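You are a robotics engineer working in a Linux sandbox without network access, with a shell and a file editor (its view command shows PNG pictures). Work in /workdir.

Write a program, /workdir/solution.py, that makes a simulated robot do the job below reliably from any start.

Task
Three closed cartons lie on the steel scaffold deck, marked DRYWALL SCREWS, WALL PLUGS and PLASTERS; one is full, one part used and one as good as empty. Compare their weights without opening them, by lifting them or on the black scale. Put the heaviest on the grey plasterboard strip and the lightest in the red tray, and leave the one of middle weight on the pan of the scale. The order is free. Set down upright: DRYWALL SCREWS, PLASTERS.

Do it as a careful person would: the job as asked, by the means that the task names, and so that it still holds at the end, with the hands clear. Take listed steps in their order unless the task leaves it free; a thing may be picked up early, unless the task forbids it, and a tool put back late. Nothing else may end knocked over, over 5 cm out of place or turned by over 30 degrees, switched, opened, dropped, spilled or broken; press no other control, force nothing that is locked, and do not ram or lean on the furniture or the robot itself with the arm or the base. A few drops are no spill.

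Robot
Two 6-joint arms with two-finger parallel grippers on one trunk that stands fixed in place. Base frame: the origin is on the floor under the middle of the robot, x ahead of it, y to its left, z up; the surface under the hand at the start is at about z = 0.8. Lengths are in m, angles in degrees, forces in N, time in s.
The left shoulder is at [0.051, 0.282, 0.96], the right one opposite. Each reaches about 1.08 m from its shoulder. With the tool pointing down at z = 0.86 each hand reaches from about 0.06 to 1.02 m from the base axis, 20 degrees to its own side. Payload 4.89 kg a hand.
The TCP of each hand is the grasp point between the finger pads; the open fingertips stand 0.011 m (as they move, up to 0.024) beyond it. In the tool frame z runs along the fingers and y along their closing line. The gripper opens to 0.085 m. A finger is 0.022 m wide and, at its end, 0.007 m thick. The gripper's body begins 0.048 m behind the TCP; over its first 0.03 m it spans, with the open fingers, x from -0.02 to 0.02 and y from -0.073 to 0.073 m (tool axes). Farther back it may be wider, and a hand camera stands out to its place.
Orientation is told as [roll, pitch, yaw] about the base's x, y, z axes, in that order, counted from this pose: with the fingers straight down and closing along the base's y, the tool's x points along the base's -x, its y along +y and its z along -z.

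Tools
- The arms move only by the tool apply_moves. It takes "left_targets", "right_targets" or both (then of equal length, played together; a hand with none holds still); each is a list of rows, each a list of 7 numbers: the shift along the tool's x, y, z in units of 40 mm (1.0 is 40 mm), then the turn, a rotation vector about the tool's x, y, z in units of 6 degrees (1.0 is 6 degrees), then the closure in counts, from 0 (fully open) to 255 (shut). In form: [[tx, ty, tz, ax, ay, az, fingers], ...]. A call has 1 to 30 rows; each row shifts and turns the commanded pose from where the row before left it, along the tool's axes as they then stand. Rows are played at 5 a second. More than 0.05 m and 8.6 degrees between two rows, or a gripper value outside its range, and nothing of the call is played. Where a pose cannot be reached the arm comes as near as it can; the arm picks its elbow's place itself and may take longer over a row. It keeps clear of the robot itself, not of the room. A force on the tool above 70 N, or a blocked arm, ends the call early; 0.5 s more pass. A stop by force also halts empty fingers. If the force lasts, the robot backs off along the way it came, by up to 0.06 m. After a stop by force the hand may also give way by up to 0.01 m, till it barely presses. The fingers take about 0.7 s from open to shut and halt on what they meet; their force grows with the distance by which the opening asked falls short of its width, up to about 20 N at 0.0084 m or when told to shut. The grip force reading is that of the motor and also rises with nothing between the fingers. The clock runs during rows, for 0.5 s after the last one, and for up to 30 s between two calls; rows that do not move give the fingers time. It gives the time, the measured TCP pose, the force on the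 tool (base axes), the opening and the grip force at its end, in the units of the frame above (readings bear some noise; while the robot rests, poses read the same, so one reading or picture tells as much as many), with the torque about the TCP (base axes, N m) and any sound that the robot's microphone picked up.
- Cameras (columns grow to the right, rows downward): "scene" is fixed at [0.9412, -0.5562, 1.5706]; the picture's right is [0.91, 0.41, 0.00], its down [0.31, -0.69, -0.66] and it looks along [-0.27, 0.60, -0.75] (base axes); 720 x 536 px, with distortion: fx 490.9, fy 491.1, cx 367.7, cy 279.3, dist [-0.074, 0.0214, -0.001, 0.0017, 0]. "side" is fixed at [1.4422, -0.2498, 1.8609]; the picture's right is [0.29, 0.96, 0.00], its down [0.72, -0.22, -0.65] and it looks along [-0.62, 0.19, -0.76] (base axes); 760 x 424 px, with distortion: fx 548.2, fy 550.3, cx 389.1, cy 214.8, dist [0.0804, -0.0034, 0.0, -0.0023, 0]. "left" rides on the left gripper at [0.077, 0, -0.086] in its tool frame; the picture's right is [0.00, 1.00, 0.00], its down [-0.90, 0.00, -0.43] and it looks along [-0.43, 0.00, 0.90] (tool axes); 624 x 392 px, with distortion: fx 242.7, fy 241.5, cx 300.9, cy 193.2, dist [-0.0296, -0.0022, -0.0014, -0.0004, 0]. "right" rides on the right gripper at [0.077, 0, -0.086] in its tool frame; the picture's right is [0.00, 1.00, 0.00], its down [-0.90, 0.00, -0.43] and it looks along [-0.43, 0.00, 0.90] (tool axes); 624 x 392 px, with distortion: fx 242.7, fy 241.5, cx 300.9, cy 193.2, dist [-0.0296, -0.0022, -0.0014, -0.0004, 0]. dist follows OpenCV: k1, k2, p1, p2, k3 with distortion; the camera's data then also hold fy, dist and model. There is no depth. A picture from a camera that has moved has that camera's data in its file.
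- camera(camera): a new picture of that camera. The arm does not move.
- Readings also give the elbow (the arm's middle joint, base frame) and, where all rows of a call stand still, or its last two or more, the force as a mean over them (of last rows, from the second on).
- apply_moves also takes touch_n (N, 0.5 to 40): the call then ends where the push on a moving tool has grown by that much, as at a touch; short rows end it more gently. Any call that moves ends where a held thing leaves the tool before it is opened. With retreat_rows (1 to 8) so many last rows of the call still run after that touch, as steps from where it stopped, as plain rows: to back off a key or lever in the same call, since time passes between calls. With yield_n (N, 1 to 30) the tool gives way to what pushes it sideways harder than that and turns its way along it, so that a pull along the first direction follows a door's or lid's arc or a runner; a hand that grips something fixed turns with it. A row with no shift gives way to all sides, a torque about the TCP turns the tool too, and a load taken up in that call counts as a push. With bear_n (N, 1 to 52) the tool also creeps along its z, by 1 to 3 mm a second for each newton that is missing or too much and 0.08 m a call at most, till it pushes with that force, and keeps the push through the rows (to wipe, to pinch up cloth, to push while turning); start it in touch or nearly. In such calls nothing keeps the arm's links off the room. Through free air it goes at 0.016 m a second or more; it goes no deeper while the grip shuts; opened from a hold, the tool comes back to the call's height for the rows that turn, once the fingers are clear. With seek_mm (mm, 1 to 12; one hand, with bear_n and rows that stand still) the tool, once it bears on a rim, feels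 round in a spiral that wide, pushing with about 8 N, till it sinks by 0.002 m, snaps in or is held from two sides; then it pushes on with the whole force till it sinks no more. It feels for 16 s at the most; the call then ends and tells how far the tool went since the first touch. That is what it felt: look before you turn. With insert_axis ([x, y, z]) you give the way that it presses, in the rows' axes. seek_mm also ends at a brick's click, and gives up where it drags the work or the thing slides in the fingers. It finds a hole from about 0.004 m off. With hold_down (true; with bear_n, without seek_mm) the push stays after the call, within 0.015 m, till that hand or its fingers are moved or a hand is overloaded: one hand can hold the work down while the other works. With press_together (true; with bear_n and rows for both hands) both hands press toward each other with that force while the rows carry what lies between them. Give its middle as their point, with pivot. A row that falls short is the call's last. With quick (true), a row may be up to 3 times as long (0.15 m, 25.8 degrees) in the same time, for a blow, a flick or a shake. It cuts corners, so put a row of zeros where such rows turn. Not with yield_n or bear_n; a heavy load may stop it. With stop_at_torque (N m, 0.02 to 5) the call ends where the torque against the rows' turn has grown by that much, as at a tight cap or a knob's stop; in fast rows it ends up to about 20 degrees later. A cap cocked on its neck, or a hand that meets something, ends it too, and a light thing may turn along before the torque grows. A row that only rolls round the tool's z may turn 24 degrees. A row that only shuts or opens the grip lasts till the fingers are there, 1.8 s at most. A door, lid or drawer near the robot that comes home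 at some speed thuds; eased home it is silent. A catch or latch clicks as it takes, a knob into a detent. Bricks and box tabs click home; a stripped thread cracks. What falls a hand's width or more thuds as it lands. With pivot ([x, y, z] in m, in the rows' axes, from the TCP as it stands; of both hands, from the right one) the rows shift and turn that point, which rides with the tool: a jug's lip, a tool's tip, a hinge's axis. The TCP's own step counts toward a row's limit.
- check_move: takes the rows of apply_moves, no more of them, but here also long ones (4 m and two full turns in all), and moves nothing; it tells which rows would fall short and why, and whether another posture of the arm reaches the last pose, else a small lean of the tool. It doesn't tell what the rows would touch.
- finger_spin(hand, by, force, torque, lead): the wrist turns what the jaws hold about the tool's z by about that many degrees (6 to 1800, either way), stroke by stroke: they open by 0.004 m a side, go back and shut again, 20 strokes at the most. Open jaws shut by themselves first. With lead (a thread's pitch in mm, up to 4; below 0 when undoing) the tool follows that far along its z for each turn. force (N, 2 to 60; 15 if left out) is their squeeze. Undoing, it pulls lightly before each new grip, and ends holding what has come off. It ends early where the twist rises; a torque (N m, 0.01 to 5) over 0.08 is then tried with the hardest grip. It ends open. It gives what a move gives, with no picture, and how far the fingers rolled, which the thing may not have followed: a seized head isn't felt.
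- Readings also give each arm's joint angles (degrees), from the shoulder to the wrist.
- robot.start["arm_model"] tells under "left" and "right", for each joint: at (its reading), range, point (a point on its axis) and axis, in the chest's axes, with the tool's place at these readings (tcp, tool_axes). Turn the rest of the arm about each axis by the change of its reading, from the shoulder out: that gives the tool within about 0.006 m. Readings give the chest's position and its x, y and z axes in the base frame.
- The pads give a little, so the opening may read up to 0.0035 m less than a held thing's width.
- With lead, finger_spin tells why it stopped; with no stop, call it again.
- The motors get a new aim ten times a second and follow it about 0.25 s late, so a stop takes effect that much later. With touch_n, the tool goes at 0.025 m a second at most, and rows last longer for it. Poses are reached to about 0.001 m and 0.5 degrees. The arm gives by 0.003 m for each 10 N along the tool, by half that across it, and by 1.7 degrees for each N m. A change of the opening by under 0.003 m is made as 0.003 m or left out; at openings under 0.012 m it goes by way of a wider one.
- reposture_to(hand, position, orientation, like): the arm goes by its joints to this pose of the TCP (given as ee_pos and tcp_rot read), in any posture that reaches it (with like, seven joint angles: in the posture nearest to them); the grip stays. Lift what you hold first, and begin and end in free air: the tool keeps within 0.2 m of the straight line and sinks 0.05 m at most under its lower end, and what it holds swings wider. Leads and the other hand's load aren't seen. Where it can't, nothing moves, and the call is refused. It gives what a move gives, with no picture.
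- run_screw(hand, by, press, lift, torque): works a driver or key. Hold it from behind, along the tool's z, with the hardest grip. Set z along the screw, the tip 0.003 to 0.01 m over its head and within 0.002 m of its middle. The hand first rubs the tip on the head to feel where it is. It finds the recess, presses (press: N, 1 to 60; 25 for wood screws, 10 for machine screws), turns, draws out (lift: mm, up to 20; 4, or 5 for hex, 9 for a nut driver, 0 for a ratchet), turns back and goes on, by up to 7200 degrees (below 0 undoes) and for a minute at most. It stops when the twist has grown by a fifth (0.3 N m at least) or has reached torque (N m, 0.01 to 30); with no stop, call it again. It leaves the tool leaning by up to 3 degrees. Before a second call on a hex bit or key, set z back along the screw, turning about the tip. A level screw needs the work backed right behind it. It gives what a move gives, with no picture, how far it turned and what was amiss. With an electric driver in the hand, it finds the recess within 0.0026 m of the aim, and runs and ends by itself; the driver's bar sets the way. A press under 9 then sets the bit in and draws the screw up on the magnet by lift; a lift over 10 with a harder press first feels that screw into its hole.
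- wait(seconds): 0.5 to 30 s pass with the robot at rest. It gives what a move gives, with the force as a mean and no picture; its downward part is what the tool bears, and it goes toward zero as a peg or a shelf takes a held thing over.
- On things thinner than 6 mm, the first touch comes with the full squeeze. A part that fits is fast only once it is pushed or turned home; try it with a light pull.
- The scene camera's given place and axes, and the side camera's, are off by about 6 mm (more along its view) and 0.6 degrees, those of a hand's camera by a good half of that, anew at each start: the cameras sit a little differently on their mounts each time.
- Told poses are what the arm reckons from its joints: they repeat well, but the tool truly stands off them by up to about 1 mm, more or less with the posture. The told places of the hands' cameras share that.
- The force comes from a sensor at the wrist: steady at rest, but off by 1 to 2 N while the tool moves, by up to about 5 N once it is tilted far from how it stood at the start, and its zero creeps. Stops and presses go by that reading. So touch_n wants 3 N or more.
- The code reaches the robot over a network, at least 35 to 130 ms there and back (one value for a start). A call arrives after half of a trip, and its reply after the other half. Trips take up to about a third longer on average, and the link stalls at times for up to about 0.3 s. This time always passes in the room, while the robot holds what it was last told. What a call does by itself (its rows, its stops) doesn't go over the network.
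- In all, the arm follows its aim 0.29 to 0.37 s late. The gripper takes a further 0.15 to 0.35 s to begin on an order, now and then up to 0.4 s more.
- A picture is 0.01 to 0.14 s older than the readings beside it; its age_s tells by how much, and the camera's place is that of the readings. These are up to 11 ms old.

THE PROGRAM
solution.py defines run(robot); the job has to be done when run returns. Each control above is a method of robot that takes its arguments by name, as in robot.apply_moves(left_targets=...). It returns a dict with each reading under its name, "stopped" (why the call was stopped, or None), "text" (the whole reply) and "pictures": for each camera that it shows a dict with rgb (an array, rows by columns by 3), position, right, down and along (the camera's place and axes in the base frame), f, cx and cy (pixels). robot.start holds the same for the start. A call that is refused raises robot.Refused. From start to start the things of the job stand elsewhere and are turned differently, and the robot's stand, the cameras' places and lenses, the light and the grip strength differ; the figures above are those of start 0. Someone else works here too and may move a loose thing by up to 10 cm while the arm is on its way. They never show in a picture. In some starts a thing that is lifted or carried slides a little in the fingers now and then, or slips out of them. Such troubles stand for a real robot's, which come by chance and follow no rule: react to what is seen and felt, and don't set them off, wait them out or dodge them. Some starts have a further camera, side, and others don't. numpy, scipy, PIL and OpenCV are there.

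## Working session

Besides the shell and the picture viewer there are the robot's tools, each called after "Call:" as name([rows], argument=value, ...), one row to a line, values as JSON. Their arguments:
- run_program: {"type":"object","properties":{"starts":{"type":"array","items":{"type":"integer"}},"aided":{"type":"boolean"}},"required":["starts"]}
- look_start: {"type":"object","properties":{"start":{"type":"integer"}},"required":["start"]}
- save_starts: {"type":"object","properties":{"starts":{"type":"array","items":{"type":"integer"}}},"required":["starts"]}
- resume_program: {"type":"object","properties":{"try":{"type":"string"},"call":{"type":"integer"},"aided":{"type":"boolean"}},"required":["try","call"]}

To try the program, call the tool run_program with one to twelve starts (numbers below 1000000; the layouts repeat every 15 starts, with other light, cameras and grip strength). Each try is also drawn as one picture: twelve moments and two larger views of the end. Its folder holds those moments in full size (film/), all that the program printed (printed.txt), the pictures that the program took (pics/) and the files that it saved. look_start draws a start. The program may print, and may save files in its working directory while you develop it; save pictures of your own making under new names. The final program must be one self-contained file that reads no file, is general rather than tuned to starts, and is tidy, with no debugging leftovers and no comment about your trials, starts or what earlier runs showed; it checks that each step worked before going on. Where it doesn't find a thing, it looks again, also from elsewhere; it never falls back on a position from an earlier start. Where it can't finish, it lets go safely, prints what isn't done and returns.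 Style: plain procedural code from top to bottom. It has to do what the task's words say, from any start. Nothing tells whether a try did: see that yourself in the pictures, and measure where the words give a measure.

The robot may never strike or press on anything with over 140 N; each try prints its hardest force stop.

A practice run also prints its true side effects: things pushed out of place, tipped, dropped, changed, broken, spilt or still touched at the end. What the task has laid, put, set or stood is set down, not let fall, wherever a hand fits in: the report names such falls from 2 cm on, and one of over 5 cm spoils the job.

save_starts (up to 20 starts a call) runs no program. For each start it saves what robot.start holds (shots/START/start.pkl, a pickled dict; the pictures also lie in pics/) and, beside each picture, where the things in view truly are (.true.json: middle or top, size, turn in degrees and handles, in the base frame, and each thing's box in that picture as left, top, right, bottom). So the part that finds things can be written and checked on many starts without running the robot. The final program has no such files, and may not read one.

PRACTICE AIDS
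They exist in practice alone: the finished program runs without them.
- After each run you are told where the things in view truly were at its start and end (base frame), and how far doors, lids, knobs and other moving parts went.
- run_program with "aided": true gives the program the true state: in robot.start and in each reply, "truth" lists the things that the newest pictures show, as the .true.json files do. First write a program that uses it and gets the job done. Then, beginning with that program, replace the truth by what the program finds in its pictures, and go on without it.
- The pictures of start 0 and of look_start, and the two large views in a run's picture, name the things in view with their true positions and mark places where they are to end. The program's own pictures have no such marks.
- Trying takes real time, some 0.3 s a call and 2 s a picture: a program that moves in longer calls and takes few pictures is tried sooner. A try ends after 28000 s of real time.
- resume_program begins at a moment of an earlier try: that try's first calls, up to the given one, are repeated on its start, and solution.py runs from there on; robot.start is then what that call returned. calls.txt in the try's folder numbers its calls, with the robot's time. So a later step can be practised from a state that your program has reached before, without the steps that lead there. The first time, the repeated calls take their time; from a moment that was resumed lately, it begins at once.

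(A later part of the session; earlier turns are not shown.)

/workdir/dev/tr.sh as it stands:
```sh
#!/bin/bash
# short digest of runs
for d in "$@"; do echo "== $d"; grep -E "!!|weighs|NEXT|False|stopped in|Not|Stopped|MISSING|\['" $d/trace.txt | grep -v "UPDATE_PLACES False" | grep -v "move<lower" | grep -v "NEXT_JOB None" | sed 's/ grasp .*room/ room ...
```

Call:
run_program(starts=[34,39,42,46,47,48], aided=true)

```text
start 34: the program ran to its end; ended at 255 s after 145 calls; force stops 0; side effects: none; picture: runs/007_start34/film.png
truly, at the start (base frame, m): drywall screw box middle [0.609, -0.078, 0.84], turned 39.0 degrees; plasterboard strip middle [0.873, -0.072, 0.81], turned -122.0 degrees; plaster box middle [0.844, 0.164, 0.83], turned -149.0 degrees; reject tray middle [0.88, -0.34, 0.825], turned 0.0 degrees; wall plug box middle [0.59, -0.226, 0.83], turned 79.0 degrees; bench scale pan top [0.67, 0.238, 0.818], turned 0.0 degrees; angle grinder switch middle [0.594, -0.498, 0.877], turned to -0.0 degrees (shut 0.0, open 60.0); grinder wheel middle [0.685, -0.398, 0.851], turned to -0.0 degrees (shut 0.0, open 360.0); angle grinder middle [0.596, -0.517, 0.836], turned 67.0 degrees; bench scale middle [0.67, 0.22, 0.809], turned 0.0 degrees; bench scale tare button middle [0.725, 0.134, 0.819], slid to -0.0 (shut 0.0, open 0.002); battery pack middle [0.536, -0.623, 0.845], turned 67.0 degrees; cordless screwdriver chuck middle [0.796, 0.378, 0.824], turned to -0.0 degrees (shut 0.0, open 360.0); grinding disc middle [0.772, -0.527, 0.803], turned 30.0 degrees; screwdriver direction switch middle [0.868, 0.331, 0.855], turned to -0.0 degrees (shut 0.0, open 60.0); pack A catch middle [0.516, -0.672, 0.844], turned to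 -0.0 degrees (shut 0.0, open 28.0)
truly, at the end (base frame, m): drywall screw box middle [0.873, -0.068, 0.856], turned 60.0 degrees; plasterboard strip middle [0.873, -0.072, 0.81], turned -122.0 degrees; plaster box middle [0.876, -0.342, 0.834], turned -179.0 degrees; reject tray middle [0.88, -0.34, 0.825], turned 0.0 degrees; wall plug box middle [0.668, 0.24, 0.848], turned 89.0 degrees; bench scale middle [0.67, 0.22, 0.809], turned 0.0 degrees; grinder wheel middle [0.685, -0.398, 0.851], turned to -0.0 degrees (shut 0.0, open 360.0); bench scale tare button middle [0.725, 0.134, 0.819], slid to -0.0 (shut 0.0, open 0.002); angle grinder switch middle [0.594, -0.498, 0.877], turned to -0.0 degrees (shut 0.0, open 60.0); angle grinder middle [0.596, -0.517, 0.836], turned 67.0 degrees; cordless screwdriver chuck middle [0.796, 0.378, 0.824], turned to -0.0 degrees (shut 0.0, open 360.0); screwdriver direction switch middle [0.868, 0.331, 0.855], turned to -0.0 degrees (shut 0.0, open 60.0)
truly, parts that move: angle grinder switch turns from 0 (shut) to 60 (open) degrees: -0 at the start, -0 to -0 on the way, -0 at the end; grinder wheel turns from 0 (shut) to 360 (open) degrees: -0 at the start, -0 to -0 on the way, -0 at the end; bench scale tare button slides from 0 (shut) to 2 (open) mm: -0 at the start, -0 to -0 on the way, -0 at the end; cordless screwdriver chuck turns from 0 (shut) to 360 (open) degrees: -0 at the start, -0 to -0 on the way, -0 at the end; screwdriver direction switch turns from 0 (shut) to 60 (open) degrees: -0 at the start, -0 to -0 on the way, -0 at the end; pack A catch turns from 0 (shut) to 28 (open) degrees: -0 at the start, -0 to -0 on the way, -0 at the end; cordless screwdriver run button slides from 0 (shut) to 4 (open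) mm: -0 at the start, -0 to -0 on the way, -0 at the end

start 39: the program ran to its end; ended at 614 s after 287 calls; force stops 0; side effects: none; picture: runs/007_start39/film.png
truly, at the start (base frame, m): drywall screw box middle [0.566, -0.026, 0.84], turned -164.0 degrees; plasterboard strip middle [0.823, -0.022, 0.81], turned -122.0 degrees; plaster box middle [0.79, 0.201, 0.83], turned -31.0 degrees; reject tray middle [0.83, -0.29, 0.825], turned 0.0 degrees; wall plug box middle [0.656, -0.186, 0.83], turned -100.0 degrees; bench scale pan top [0.62, 0.288, 0.818], turned 0.0 degrees; angle grinder switch middle [0.544, -0.448, 0.877], turned to -0.0 degrees (shut 0.0, open 60.0); bench scale middle [0.62, 0.27, 0.809], turned 0.0 degrees; grinder wheel middle [0.635, -0.348, 0.851], turned to -0.0 degrees (shut 0.0, open 360.0); bench scale tare button middle [0.675, 0.184, 0.819], slid to -0.0 (shut 0.0, open 0.002); angle grinder middle [0.546, -0.467, 0.836], turned 67.0 degrees; cordless screwdriver chuck middle [0.746, 0.428, 0.824], turned to -0.0 degrees (shut 0.0, open 360.0); battery pack middle [0.486, -0.573, 0.845], turned 67.0 degrees; screwdriver direction switch middle [0.818, 0.381, 0.855], turned to -0.0 degrees (shut 0.0, open 60.0)
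truly, at the end (base frame, m): drywall screw box middle [0.641, 0.033, 0.84], turned -160.0 degrees; plasterboard strip middle [0.823, -0.022, 0.81], turned -122.0 degrees; plaster box middle [0.79, 0.2, 0.83], turned -31.0 degrees; reject tray middle [0.83, -0.29, 0.825], turned 0.0 degrees; wall plug box middle [0.623, 0.288, 0.848], turned -90.0 degrees; bench scale pan top [0.62, 0.288, 0.818], turned 0.0 degrees; angle grinder switch middle [0.544, -0.448, 0.877], turned to -0.0 degrees (shut 0.0, open 60.0); bench scale tare button middle [0.675, 0.184, 0.819], slid to -0.0 (shut 0.0, open 0.002); steel square middle [0.81, -0.114, 0.802], turned -22.0 degrees; angle grinder middle [0.546, -0.467, 0.836], turned 67.0 degrees; grinder wheel middle [0.635, -0.348, 0.851], turned to -0.0 degrees (shut 0.0, open 360.0); battery pack middle [0.486, -0.573, 0.845], turned 67.0 degrees; bench scale middle [0.62, 0.27, 0.809], turned 0.0 degrees; pack A catch middle [0.466, -0.622, 0.844], turned to -0.0 degrees (shut 0.0, open 28.0); grinding disc middle [0.722, -0.477, 0.803], turned 30.0 degrees; tape measure middle [0.855, -0.504, 0.818], turned -40.0 degrees
truly, parts that move: angle grinder switch turns from 0 (shut) to 60 (open) degrees: -0 at the start, -0 to -0 on the way, -0 at the end; grinder wheel turns from 0 (shut) to 360 (open) degrees: -0 at the start, -0 to -0 on the way, -0 at the end; bench scale tare button slides from 0 (shut) to 2 (open) mm: -0 at the start, -0 to -0 on the way, -0 at the end; cordless screwdriver chuck turns from 0 (shut) to 360 (open) degrees: -0 at the start, -0 to -0 on the way, -0 at the end; screwdriver direction switch turns from 0 (shut) to 60 (open) degrees: -0 at the start, -0 to -0 on the way, -0 at the end; cordless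 screwdriver run button slides from 0 (shut) to 4 (open) mm: -0 at the start, -0 to -0 on the way, -0 at the end; pack A catch turns from 0 (shut) to 28 (open) degrees: -0 at the start, -0 to -0 on the way, -0 at the end
solution.py:676: UserWarning: Gimbal lock detected. Setting third angle to zero since it is not possible to uniquely determine all angles.
  return within_reach(hand, tools) & within_reach(hand, at_height(tools, tools[..., 2, 3] + np.maximum(lift, 0.03)))
Not done: DRYWALL SCREWS is not on the plasterboard strip
Not done: PLASTERS is not on the red tray

start 42: the program ran to its end; ended at 640 s after 258 calls; force stops 0; side effects: none; picture: runs/007_start42/film.png
truly, at the start (base frame, m): drywall screw box middle [0.603, -0.026, 0.84], turned 33.0 degrees; plasterboard strip middle [0.873, -0.072, 0.81], turned -122.0 degrees; plaster box middle [0.825, 0.139, 0.83], turned 97.0 degrees; reject tray middle [0.827, -0.348, 0.825], turned 179.0 degrees; wall plug box middle [0.574, -0.202, 0.83], turned 89.0 degrees; bench scale pan top [0.67, 0.238, 0.818], turned 0.0 degrees; grinder wheel middle [0.685, -0.398, 0.851], turned to -0.0 degrees (shut 0.0, open 360.0); bench scale middle [0.67, 0.22, 0.809], turned 0.0 degrees; angle grinder switch middle [0.594, -0.498, 0.877], turned to -0.0 degrees (shut 0.0, open 60.0); bench scale tare button middle [0.725, 0.134, 0.819], slid to -0.0 (shut 0.0, open 0.002); angle grinder middle [0.596, -0.517, 0.836], turned 67.0 degrees; cordless screwdriver chuck middle [0.796, 0.378, 0.824], turned to -0.0 degrees (shut 0.0, open 360.0); steel square middle [0.86, -0.164, 0.802], turned -22.0 degrees; screwdriver direction switch middle [0.868, 0.331, 0.855], turned to -0.0 degrees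 (shut 0.0, open 60.0); battery pack middle [0.536, -0.623, 0.845], turned 67.0 degrees
truly, at the end (base frame, m): drywall screw box middle [0.872, -0.071, 0.856], turned 59.0 degrees; plasterboard strip middle [0.873, -0.072, 0.81], turned -122.0 degrees; plaster box middle [0.828, 0.139, 0.83], turned 95.0 degrees; reject tray middle [0.827, -0.348, 0.825], turned 179.0 degrees; wall plug box middle [0.668, 0.239, 0.848], turned 90.0 degrees; bench scale pan top [0.67, 0.238, 0.818], turned 0.0 degrees; bench scale tare button middle [0.725, 0.134, 0.819], slid to -0.0 (shut 0.0, open 0.002); screwdriver direction switch middle [0.868, 0.331, 0.855], turned to -0.0 degrees (shut 0.0, open 60.0); bench scale middle [0.67, 0.22, 0.809], turned 0.0 degrees; cordless screwdriver middle [0.894, 0.343, 0.824], turned 144.0 degrees; cordless screwdriver chuck middle [0.796, 0.378, 0.824], turned to -0.0 degrees (shut 0.0, open 360.0); steel square middle [0.86, -0.164, 0.802], turned -22.0 degrees; safety glasses middle [0.68, 0.618, 0.813], turned 0.0 degrees; hammer middle [0.915, 0.46, 0.815], turned 138.0 degrees
truly, parts that move: grinder wheel turns from 0 (shut) to 360 (open) degrees: -0 at the start, -0 to -0 on the way, -0 at the end; angle grinder switch turns from 0 (shut) to 60 (open) degrees: -0 at the start, -0 to -0 on the way, -0 at the end; bench scale tare button slides from 0 (shut) to 2 (open) mm: -0 at the start, -0 to -0 on the way, -0 at the end; cordless screwdriver chuck turns from 0 (shut) to 360 (open) degrees: -0 at the start, -0 to -0 on the way, -0 at the end; screwdriver direction switch turns from 0 (shut) to 60 (open) degrees: -0 at the start, -0 to -0 on the way, -0 at the end; cordless screwdriver run button slides from 0 (shut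) to 4 (open) mm: -0 at the start, -0 to -0 on the way, -0 at the end; pack A catch turns from 0 (shut) to 28 (open) degrees: -0 at the start, -0 to -0 on the way, -0 at the end
Not done: PLASTERS is not on the red tray

start 46: the program ran to its end; ended at 77 s after 42 calls; force stops 0; side effects: none; picture: runs/007_start46/film.png
truly, at the start (base frame, m): drywall screw box middle [0.64, 0.02, 0.84], turned 0.0 degrees; plasterboard strip middle [0.873, 0.028, 0.81], turned -122.0 degrees; plaster box middle [0.58, 0.119, 0.83], turned 35.0 degrees; reject tray middle [0.88, -0.24, 0.825], turned 0.0 degrees; wall plug box middle [0.696, -0.095, 0.83], turned -3.0 degrees; bench scale pan top [0.67, 0.338, 0.818], turned 0.0 degrees; grinder wheel middle [0.685, -0.298, 0.851], turned to -0.0 degrees (shut 0.0, open 360.0); angle grinder switch middle [0.594, -0.398, 0.877], turned to -0.0 degrees (shut 0.0, open 60.0); angle grinder middle [0.596, -0.417, 0.836], turned 67.0 degrees; grinding disc middle [0.772, -0.427, 0.803], turned 30.0 degrees; battery pack middle [0.536, -0.523, 0.845], turned 67.0 degrees; bench scale middle [0.67, 0.32, 0.809], turned 0.0 degrees; tape measure middle [0.905, -0.454, 0.818], turned -40.0 degrees; pack A catch middle [0.516, -0.572, 0.844], turned to -0.0 degrees (shut 0.0, open 28.0); bench scale tare button middle [0.725, 0.234, 0.819], slid to -0.0 (shut 0.0, open 0.002); steel square middle [0.86, -0.064, 0.802], turned -22.0 degrees
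truly, at the end (base frame, m): drywall screw box middle [0.7, -0.003, 0.84], turned -1.0 degrees; plasterboard strip middle [0.873, 0.028, 0.81], turned -122.0 degrees; plaster box middle [0.58, 0.119, 0.83], turned 34.0 degrees; reject tray middle [0.88, -0.24, 0.825], turned 0.0 degrees; wall plug box middle [0.696, -0.095, 0.83], turned -3.0 degrees; bench scale pan top [0.67, 0.338, 0.818], turned 0.0 degrees; angle grinder switch middle [0.594, -0.398, 0.877], turned to -0.0 degrees (shut 0.0, open 60.0); grinder wheel middle [0.685, -0.298, 0.851], turned to -0.0 degrees (shut 0.0, open 360.0); angle grinder middle [0.596, -0.417, 0.836], turned 67.0 degrees; bench scale middle [0.67, 0.32, 0.809], turned 0.0 degrees; bench scale tare button middle [0.725, 0.234, 0.819], slid to -0.0 (shut 0.0, open 0.002); battery pack middle [0.536, -0.523, 0.845], turned 67.0 degrees
truly, parts that move: grinder wheel turns from 0 (shut) to 360 (open) degrees: -0 at the start, -0 to -0 on the way, -0 at the end; angle grinder switch turns from 0 (shut) to 60 (open) degrees: -0 at the start, -0 to -0 on the way, -0 at the end; pack A catch turns from 0 (shut) to 28 (open) degrees: -0 at the start, -0 to -0 on the way, -0 at the end; bench scale tare button slides from 0 (shut) to 2 (open) mm: -0 at the start, -0 to -0 on the way, -0 at the end; cordless screwdriver chuck turns from 0 (shut) to 360 (open) degrees: -0 at the start, -0 to -0 on the way, -0 at the end; screwdriver direction switch turns from 0 (shut) to 60 (open) degrees: -0 at the start, -0 to -0 on the way, -0 at the end; cordless screwdriver run button slides from 0 (shut) to 4 (open) mm: -0 at the start, -0 to -0 on the way, -0 at the end
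Not done: DRYWALL SCREWS is not sorted, as not all cartons were weighed
Not done: WALL PLUGS is not sorted, as not all cartons were weighed
Not done: PLASTERS is not sorted, as not all cartons were weighed

start 47: the program ran to its end; ended at 259 s after 143 calls; force stops 0; side effects: none; picture: runs/007_start47/film.png
truly, at the start (base frame, m): drywall screw box middle [0.489, 0.012, 0.84], turned 129.0 degrees; plasterboard strip middle [0.773, 0.028, 0.81], turned -122.0 degrees; plaster box middle [0.469, 0.148, 0.83], turned 15.0 degrees; reject tray middle [0.78, -0.24, 0.825], turned 0.0 degrees; wall plug box middle [0.585, -0.137, 0.83], turned -91.0 degrees; bench scale pan top [0.57, 0.338, 0.818], turned 0.0 degrees; grinder wheel middle [0.585, -0.298, 0.851], turned to -0.0 degrees (shut 0.0, open 360.0); angle grinder switch middle [0.494, -0.398, 0.877], turned to -0.0 degrees (shut 0.0, open 60.0); angle grinder middle [0.496, -0.417, 0.836], turned 67.0 degrees; grinding disc middle [0.672, -0.427, 0.803], turned 30.0 degrees; bench scale tare button middle [0.625, 0.234, 0.819], slid to -0.0 (shut 0.0, open 0.002); tape measure middle [0.805, -0.454, 0.818], turned -40.0 degrees; bench scale middle [0.57, 0.32, 0.809], turned 0.0 degrees; battery pack middle [0.436, -0.523, 0.845], turned 67.0 degrees; steel square middle [0.76, -0.064, 0.802], turned -22.0 degrees; spirit level middle [0.93, -0.431, 0.826], turned 86.0 degrees
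truly, at the end (base frame, m): drywall screw box middle [0.771, 0.026, 0.856], turned -121.0 degrees; plasterboard strip middle [0.773, 0.028, 0.81], turned -122.0 degrees; plaster box middle [0.784, -0.242, 0.834], turned 1.0 degrees; reject tray middle [0.78, -0.24, 0.825], turned 0.0 degrees; wall plug box middle [0.572, 0.34, 0.848], turned -90.0 degrees; bench scale pan top [0.57, 0.338, 0.818], turned 0.0 degrees; grinder wheel middle [0.585, -0.298, 0.851], turned to -0.0 degrees (shut 0.0, open 360.0); angle grinder switch middle [0.494, -0.398, 0.877], turned to -0.0 degrees (shut 0.0, open 60.0); bench scale tare button middle [0.625, 0.234, 0.819], slid to -0.0 (shut 0.0, open 0.002); bench scale middle [0.57, 0.32, 0.809], turned 0.0 degrees; angle grinder middle [0.496, -0.417, 0.836], turned 67.0 degrees; screwdriver direction switch middle [0.768, 0.431, 0.855], turned to -0.0 degrees (shut 0.0, open 60.0); grinding disc middle [0.672, -0.427, 0.803], turned 30.0 degrees; cordless screwdriver chuck middle [0.696, 0.478, 0.824], turned to -0.0 degrees (shut 0.0, open 360.0); steel square middle [0.76, -0.064, 0.802], turned -22.0 degrees; battery pack middle [0.436, -0.523, 0.845], turned 67.0 degrees
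truly, parts that move: grinder wheel turns from 0 (shut) to 360 (open) degrees: -0 at the start, -0 to -0 on the way, -0 at the end; angle grinder switch turns from 0 (shut) to 60 (open) degrees: -0 at the start, -0 to -0 on the way, -0 at the end; bench scale tare button slides from 0 (shut) to 2 (open) mm: -0 at the start, -0 to -0 on the way, -0 at the end; screwdriver direction switch turns from 0 (shut) to 60 (open) degrees: -0 at the start, -0 to -0 on the way, -0 at the end; cordless screwdriver run button slides from 0 (shut) to 4 (open) mm: -0 at the start, -0 to -0 on the way, -0 at the end; cordless screwdriver chuck turns from 0 (shut) to 360 (open) degrees: -0 at the start, -0 to -0 on the way, -0 at the end; pack A catch turns from 0 (shut) to 28 (open) degrees: -0 at the start, -0 to -0 on the way, -0 at the end

start 48: the program ran to its end; ended at 247 s after 145 calls; force stops 0; side effects: none; picture: runs/007_start48/film.png
truly, at the start (base frame, m): drywall screw box middle [0.613, 0.02, 0.84], turned -145.0 degrees; plasterboard strip middle [0.823, 0.028, 0.81], turned -122.0 degrees; plaster box middle [0.661, 0.145, 0.83], turned 160.0 degrees; reject tray middle [0.83, -0.24, 0.825], turned 0.0 degrees; wall plug box middle [0.52, -0.106, 0.83], turned 1.0 degrees; bench scale pan top [0.62, 0.338, 0.818], turned 0.0 degrees; grinder wheel middle [0.635, -0.298, 0.851], turned to -0.0 degrees (shut 0.0, open 360.0); angle grinder switch middle [0.544, -0.398, 0.877], turned to -0.0 degrees (shut 0.0, open 60.0); angle grinder middle [0.546, -0.417, 0.836], turned 67.0 degrees; bench scale tare button middle [0.675, 0.234, 0.819], slid to -0.0 (shut 0.0, open 0.002); bench scale middle [0.62, 0.32, 0.809], turned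 0.0 degrees; grinding disc middle [0.722, -0.427, 0.803], turned 30.0 degrees; tape measure middle [0.855, -0.454, 0.818], turned -40.0 degrees; battery pack middle [0.486, -0.523, 0.845], turned 67.0 degrees; pack A catch middle [0.466, -0.572, 0.844], turned to -0.0 degrees (shut 0.0, open 28.0); steel square middle [0.81, -0.064, 0.802], turned -22.0 degrees
truly, at the end (base frame, m): drywall screw box middle [0.822, 0.028, 0.856], turned -120.0 degrees; plasterboard strip middle [0.823, 0.028, 0.81], turned -122.0 degrees; plaster box middle [0.831, -0.241, 0.834], turned -180.0 degrees; reject tray middle [0.83, -0.24, 0.825], turned 0.0 degrees; wall plug box middle [0.618, 0.339, 0.848], turned 0.0 degrees; bench scale pan top [0.62, 0.338, 0.818], turned 0.0 degrees; grinder wheel middle [0.635, -0.298, 0.851], turned to -0.0 degrees (shut 0.0, open 360.0); angle grinder switch middle [0.544, -0.398, 0.877], turned to -0.0 degrees (shut 0.0, open 60.0); bench scale tare button middle [0.675, 0.234, 0.819], slid to -0.0 (shut 0.0, open 0.002); angle grinder middle [0.546, -0.417, 0.836], turned 67.0 degrees; bench scale middle [0.62, 0.32, 0.809], turned 0.0 degrees; grinding disc middle [0.722, -0.427, 0.803], turned 30.0 degrees; battery pack middle [0.486, -0.523, 0.845], turned 67.0 degrees; screwdriver direction switch middle [0.818, 0.431, 0.855], turned to -0.0 degrees (shut 0.0, open 60.0)
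truly, parts that move: grinder wheel turns from 0 (shut) to 360 (open) degrees: -0 at the start, -0 to -0 on the way, -0 at the end; angle grinder switch turns from 0 (shut) to 60 (open) degrees: -0 at the start, -0 to -0 on the way, -0 at the end; bench scale tare button slides from 0 (shut) to 2 (open) mm: -0 at the start, -0 to -0 on the way, -0 at the end; pack A catch turns from 0 (shut) to 28 (open) degrees: -0 at the start, -0 to -0 on the way, -0 at the end; screwdriver direction switch turns from 0 (shut) to 60 (open) degrees: -0 at the start, -0 to -0 on the way, -0 at the end; cordless screwdriver run button slides from 0 (shut) to 4 (open) mm: -0 at the start, -0 to -0 on the way, -0 at the end; cordless screwdriver chuck turns from 0 (shut) to 360 (open) degrees: -0 at the start, -0 to -0 on the way, -0 at the end
```

```bash
cd /workdir; ls runs | tail -8; dev/tr.sh runs/007_start46; dev/tr.sh runs/007_start39 | head -50 | cut -c1-190
```

```text
006_start32
006_start43
007_start34
007_start39
007_start42
007_start46
007_start47
007_start48
== runs/007_start46
SCREWS right -> None goal [0.641 0.019 0.84 ] tool [ 0.  0. -1.] cost 0.00 room 0.0158 0.0s
   !! moved SCREWS [0.64, 0.02, 0.84] 0.0 -> [0.696, -0.002, 0.84] -1.0 0 apply_moves
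   !! moved SCREWS [0.696, -0.002, 0.84] -1.0 -> [0.7, -0.003, 0.84] -1.0 0 camera
APPROACH False 0.4s
PLASTERS right -> None goal [0.58  0.119 0.83 ] tool [ 0.  0. 34.] cost 0.09 room 0.0104 0.0s
PLASTERS weighs 0.5 N
Not done: SCREWS is not sorted, as not all cartons were weighed
Not done: WALL PLUGS is not sorted, as not all cartons were weighed
Not done: PLASTERS is not sorted, as not all cartons were weighed
== runs/007_start39
SCREWS right -> None goal [ 0.567 -0.026  0.84 ] tool [ 0.  0. 16.] cost 0.04 room 0.0344 0.0s
   !! moved SCREWS [0.566, -0.026, 0.84] -164.0 -> [0.639, 0.024, 0.84] -164.0 0 apply_moves
   !! moved SCREWS [0.639, 0.024, 0.84] -164.0 -> [0.643, 0.027, 0.84] -164.0 0 camera
APPROACH False 0.5s
SCREWS right -> None goal [0.642 0.026 0.84 ] tool [ 0.  0. 16.] cost 0.04 room 0.0344 0.0s
SCREWS weighs 11.0 N
WALL PLUGS right -> None goal [ 0.654 -0.184  0.83 ] tool [ 0.  0. 80.] cost 0.20 room 0.0144 0.0s
WALL PLUGS weighs 4.9 N
PLASTERS left -> None goal [0.791 0.2   0.83 ] tool [  0.   0. -31.] cost 0.28 room 0.0104 0.0s
PLASTERS weighs 0.0 N
SCREWS left -> strip goal [ 0.822 -0.023  0.856] tool [ 0.  0. 59.] cost 0.37 room 0.0344 0.1s
  83 148.0 l move<travel<put_down [0.6447, 0.0268, 0.9401] [0.4, 0.2, 16.0] F [0.6, 0.2, -0.8] w 0.0643 0.1 held [ 1.  6. 90.] tilt 0 stopped in row 7 (left hand): the held thing left the to
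PUT_DOWN False 0.0s
SCREWS left -> strip goal [ 0.822 -0.023  0.856] tool [ 0.  0. 59.] cost 0.37 room 0.0344 0.1s
APPROACH False 0.3s
SCREWS left -> strip goal [ 0.822 -0.023  0.856] tool [ 0.  0. 59.] cost 0.45 room 0.0162 0.1s
APPROACH False 0.3s
SCREWS left -> strip goal [ 0.822 -0.023  0.856] tool [ 0.  0. 59.] cost 0.37 room 0.0344 0.1s
LOOK_CLOSELY False DRYWAL [1.9 0.2 0. ] y0.0 t0/0 | WALL P [-0.5  0.5  0. ] y0.0 t0/0 | PLASTE [ 1.1 -0.6  0. ] y-0.5 t0/0 0.3s
APPROACH False 26.8s
SCREWS left -> strip goal [ 0.822 -0.023  0.856] tool [ 0.  0. 59.] cost 0.37 room 0.0344 0.1s
APPROACH False 0.4s
SCREWS left -> strip goal [ 0.822 -0.023  0.856] tool [ 0.  0. 59.] cost 0.45 room 0.0161 0.1s
APPROACH False 0.4s
SCREWS left -> strip goal [ 0.822 -0.023  0.856] tool [ 0.  0. 59.] cost 0.37 room 0.0344 0.1s
LOOK_CLOSELY False DRYWAL [ 1.8 -0.   0. ] y0.1 t0/0 | WALL P [-0.7  0.8  0. ] y0.0 t0/0 | PLASTE [ 1.1 -0.6  0. ] y-0.5 t0/0 0.4s
APPROACH False 24.3s
SCREWS left -> strip goal [ 0.822 -0.023  0.856] tool [ 0.  0. 59.] cost 0.37 room 0.0344 0.1s
APPROACH False 0.4s
SCREWS left -> strip goal [ 0.822 -0.023  0.856] tool [ 0.  0. 59.] cost 0.45 room 0.0159 0.1s
APPROACH False 0.4s
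SCREWS left -> strip goal [ 0.822 -0.023  0.856] tool [ 0.  0. 59.] cost 0.37 room 0.0344 0.1s
LOOK_CLOSELY False DRYWAL [1.6 0.1 0. ] y0.1 t0/0 | WALL P [-0.4  0.7  0. ] y0.0 t0/0 | PLASTE [ 1.  -0.6  0. ] y-0.5 t0/0 0.4s
APPROACH False 24.5s
SCREWS left -> strip goal [ 0.822 -0.023  0.856] tool [ 0.  0. 59.] cost 0.37 room 0.0344 0.1s
APPROACH False 0.4s
SCREWS left -> strip goal [ 0.822 -0.023  0.856] tool [ 0.  0. 59.] cost 0.45 room 0.0162 0.1s
APPROACH False 0.3s
SCREWS left -> strip goal [ 0.822 -0.023  0.856] tool [ 0.  0. 59.] cost 0.40 room 0.0209 0.1s
APPROACH False 0.3s
WALL PLUGS left -> scale goal [0.622 0.288 0.848] tool [ 0.  0. 90.] cost 2.71 room 0.0144 0.1s
SCREWS left -> None goal [0.647 0.029 0.838] tool [ 0.  0. 20.] cost 0.10 room 0.0122 1.2s
APPROACH False 0.4s
SCREWS left -> None goal [0.647 0.029 0.838] tool [ 0.  0. 20.] cost 0.06 room 0.0294 1.2s
APPROACH False 0.8s
SCREWS left -> None goal [0.647 0.029 0.838] tool [ 0. -0. 19.] cost 0.12 room 0.0099 1.2s
APPROACH False 0.3s
SCREWS left -> None goal [0.647 0.029 0.838] tool [ 0. -0. 20.] cost 0.09 room 0.0120 1.2s
APPROACH False 0.4s
```

```bash
cd /workdir; dev/tr.sh runs/007_start42 | head -24| cut -c1-170; grep -n -A14 "PLASTERS right -> red tray" runs/007_start42/trace.txt | sed -n 1,24p | cut -c1-260
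```

```text
== runs/007_start42
SCREWS right -> None goal [ 0.6   -0.027  0.84 ] tool [ 0.  0. 33.] cost 0.08 room 0.0344 0.0s
SCREWS weighs 11.1 N
WALL PLUGS right -> None goal [ 0.573 -0.204  0.83 ] tool [ 0.  0. 89.] cost 0.22 room 0.0144 0.0s
WALL PLUGS weighs 4.9 N
PLASTERS left -> None goal [0.824 0.137 0.83 ] tool [  0.   0. -83.] cost 0.41 room 0.0104 0.0s
PLASTERS weighs 0.8 N
SCREWS right -> strip goal [ 0.87  -0.073  0.856] tool [ 0.  0. 60.] cost 0.64 room 0.0344 0.1s
WALL PLUGS left -> scale goal [0.669 0.238 0.848] tool [ 0.  0. 90.] cost 0.88 room 0.0144 0.1s
  104 192.5 l move<travel<put_down [0.6254, 0.0334, 0.9196] [0.2, -0.1, 88.8] F [-0.6, -0.7, -0.2] w 0.0644 0.1 held [65. 22. 90.] tilt 0 stopped in row 10 (left hand): t
PUT_DOWN False 0.0s
WALL PLUGS left -> scale goal [0.669 0.238 0.848] tool [ 0.  0. 90.] cost 0.51 room 0.0144 0.1s
PLASTERS right -> red tray goal [ 0.823 -0.35   0.835] tool [  0.  30. -91.] cost 5.32 room 0.0154 0.1s
  147 283.2 r move<travel<put_down [0.8275, 0.1392, 0.9389] [0.0, 30.0, -83.5] F [-0.3, 0.6, -0.5] w 0.036 0.1 held [-51.   0.  87.] tilt 0 stopped in row 6 (right hand):
PUT_DOWN False 0.0s
  149 286.4 r move<let_go<do_job [0.8267, 0.1381, 0.9913] [0.2, 30.0, -83.5] F [0.1, 0.5, -0.4] w 0.0541 0.2   ['right hand out of reach, approached as far as the arm can
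  150 287.7 r move<travel<go_to_station [0.8223, 0.1149, 0.9994] [0.6, 28.4, -78.4] F [-0.6, 0.7, 0.0] w 0.0848 0.0   ['right hand out of reach, approached as far as the 
PLASTERS right -> red tray goal [ 0.823 -0.35   0.835] tool [  0.  30. -91.] cost 5.12 room 0.0154 0.1s
APPROACH False 0.6s
PLASTERS left -> None goal [0.792 0.07  0.83 ] tool [  0.   0. -90.] cost 1.77 room 0.0084 0.2s
APPROACH False 0.9s
PLASTERS right -> red tray goal [ 0.823 -0.35   0.835] tool [  0.  30. -91.] cost 5.32 room 0.0154 0.1s
APPROACH False 0.6s
PLASTERS left -> None goal [0.792 0.07  0.83 ] tool [  0.   0. -90.] cost 1.22 room 0.0069 0.2s
138:NEXT_JOB PLASTERS right -> red tray goal [ 0.823 -0.35   0.835] tool [  0.  30. -91.] cost 5.32 grasp [0.    0.    0.008] room 0.0154 0.1s
139-  137 260.1 l move<travel<go_to_station [0.6677, 0.2383, 0.9267] [0.0, 0.4, 89.7] F [0.1, -0.3, 0.2] w 0.0851 0.1   
140-  138 264.0 l move<travel<go_to_station [0.5587, 0.4591, 1.0604] [0.1, -0.3, 0.1] F [0.3, 0.1, -0.1] w 0.0851 0.0   
141-  139 268.5 r move<travel<approach [0.8254, 0.1376, 0.9475] [-0.1, 30.1, -83.5] F [-0.4, 0.5, -0.7] w 0.0851 0.1   
142-LOOK_CLOSELY True PLASTE [1.7 0.1 0. ] y-0.5 t0/0 | DRYWAL [-3.  0.  0.] y1.3 t0/1 | WALL P [0.3 1.8 0. ] y-0.1 t0/0 0.6s
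143-  141 272.3 r move<approach [0.8284, 0.1384, 0.892] [0.0, 30.1, -83.5] F [-0.1, 0.1, 0.3] w 0.0545 0.1   
144-LOOK_CLOSELY True PLASTE [ 2.1 -0.6 -0. ] y-0.5 t0/0 | DRYWAL [-3.  0.  0.] y1.3 t0/1 | WALL P [0.3 1.7 0. ] y0.1 t0/0 0.8s
145-  143 274.7 r move<pick_up [0.8283, 0.1384, 0.892] [-0.1, 29.6, -83.5] F [-0.5, 0.7, 0.2] w 0.0545 0.0   
146-  144 278.2 r move<pick_up [0.8279, 0.1394, 0.8379] [0.0, 30.1, -83.5] F [0.0, 0.7, 0.2] w 0.0545 0.1   
147-  145 279.5 r load_on<pick_up [0.8279, 0.1394, 0.8379] [0.0, 30.1, -83.5] F [-0.5, 0.8, 0.1] w 0.0545 0.1   
148-  146 281.5 r set_jaws<pick_up [0.8277, 0.1396, 0.839] [0.0, 30.0, -83.5] F [0.0, 1.1, 1.7] w 0.0419 16.3   
149-  147 283.2 r move<travel<put_down [0.8275, 0.1392, 0.9389] [0.0, 30.0, -83.5] F [-0.3, 0.6, -0.5] w 0.036 0.1 held [-51.   0.  87.] tilt 0 stopped in row 6 (right hand): the held thing left the tool; the comma 
150-PUT_DOWN False 0.0s
151-  148 284.8 r set_jaws<let_go<do_job [0.8276, 0.1393, 0.9386] [0.0, 30.0, -83.5] F [-0.6, 0.5, -0.4] w 0.0541 0.1 held [-51.   0.  87.] tilt 0  
152-  149 286.4 r move<let_go<do_job [0.8267, 0.1381, 0.9913] [0.2, 30.0, -83.5] F [0.1, 0.5, -0.4] w 0.0541 0.2   ['right hand out of reach, approached as far as the arm can: row 5 (row 5: joint 3 at its end (1 is at the shoulder); short by 0.008 m and 0.0 de
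--
158:NEXT_JOB PLASTERS right -> red tray goal [ 0.823 -0.35   0.835] tool [  0.  30. -91.] cost 5.12 grasp [0.    0.    0.008] room 0.0154 0.1s
159-  160 329.6 l move<travel<go_to_station [0.5603, 0.4604, 1.0593] [-0.1, -0.1, 0.1] F [-0.2, -0.4, 0.1] w 0.0851 0.1   
160-  161 334.1 r move<travel<approach [0.8289, 0.1408, 0.9478] [-0.4, 30.0, -85.4] F [-1.2, 1.0, -0.2] w 0.0848 0.0   
161-LOOK_CLOSELY True PLASTE [-6.2  1.5 -1.3] y-0.5 t16/0 | DRYWAL [-3.1 -1.5  0. ] y0.4 t0/1 | WALL P [0.4 1.8 0. ] y-0.1 t0/0 0.6s
162-APPROACH False 0.6s
163-NEXT_JOB PLASTERS left -> None goal [0.792 0.07  0.83 ] tool [  0.   0. -90.] cost 1.77 grasp [0.016 0.    0.008] room 0.0084 0.2s
164-  163 339.4 r move<travel<go_to_station [0.5601, -0.4608, 1.0578] [0.3, -0.4, 0.0] F [0.2, 0.1, 0.1] w 0.0848 0.1   
165-  164 343.9 l move<travel<approach [0.8214, 0.1546, 0.9398] [-16.3, 4.0, -85.8] F [-2.4, 0.6, 0.6] w 0.0851 0.1   
```

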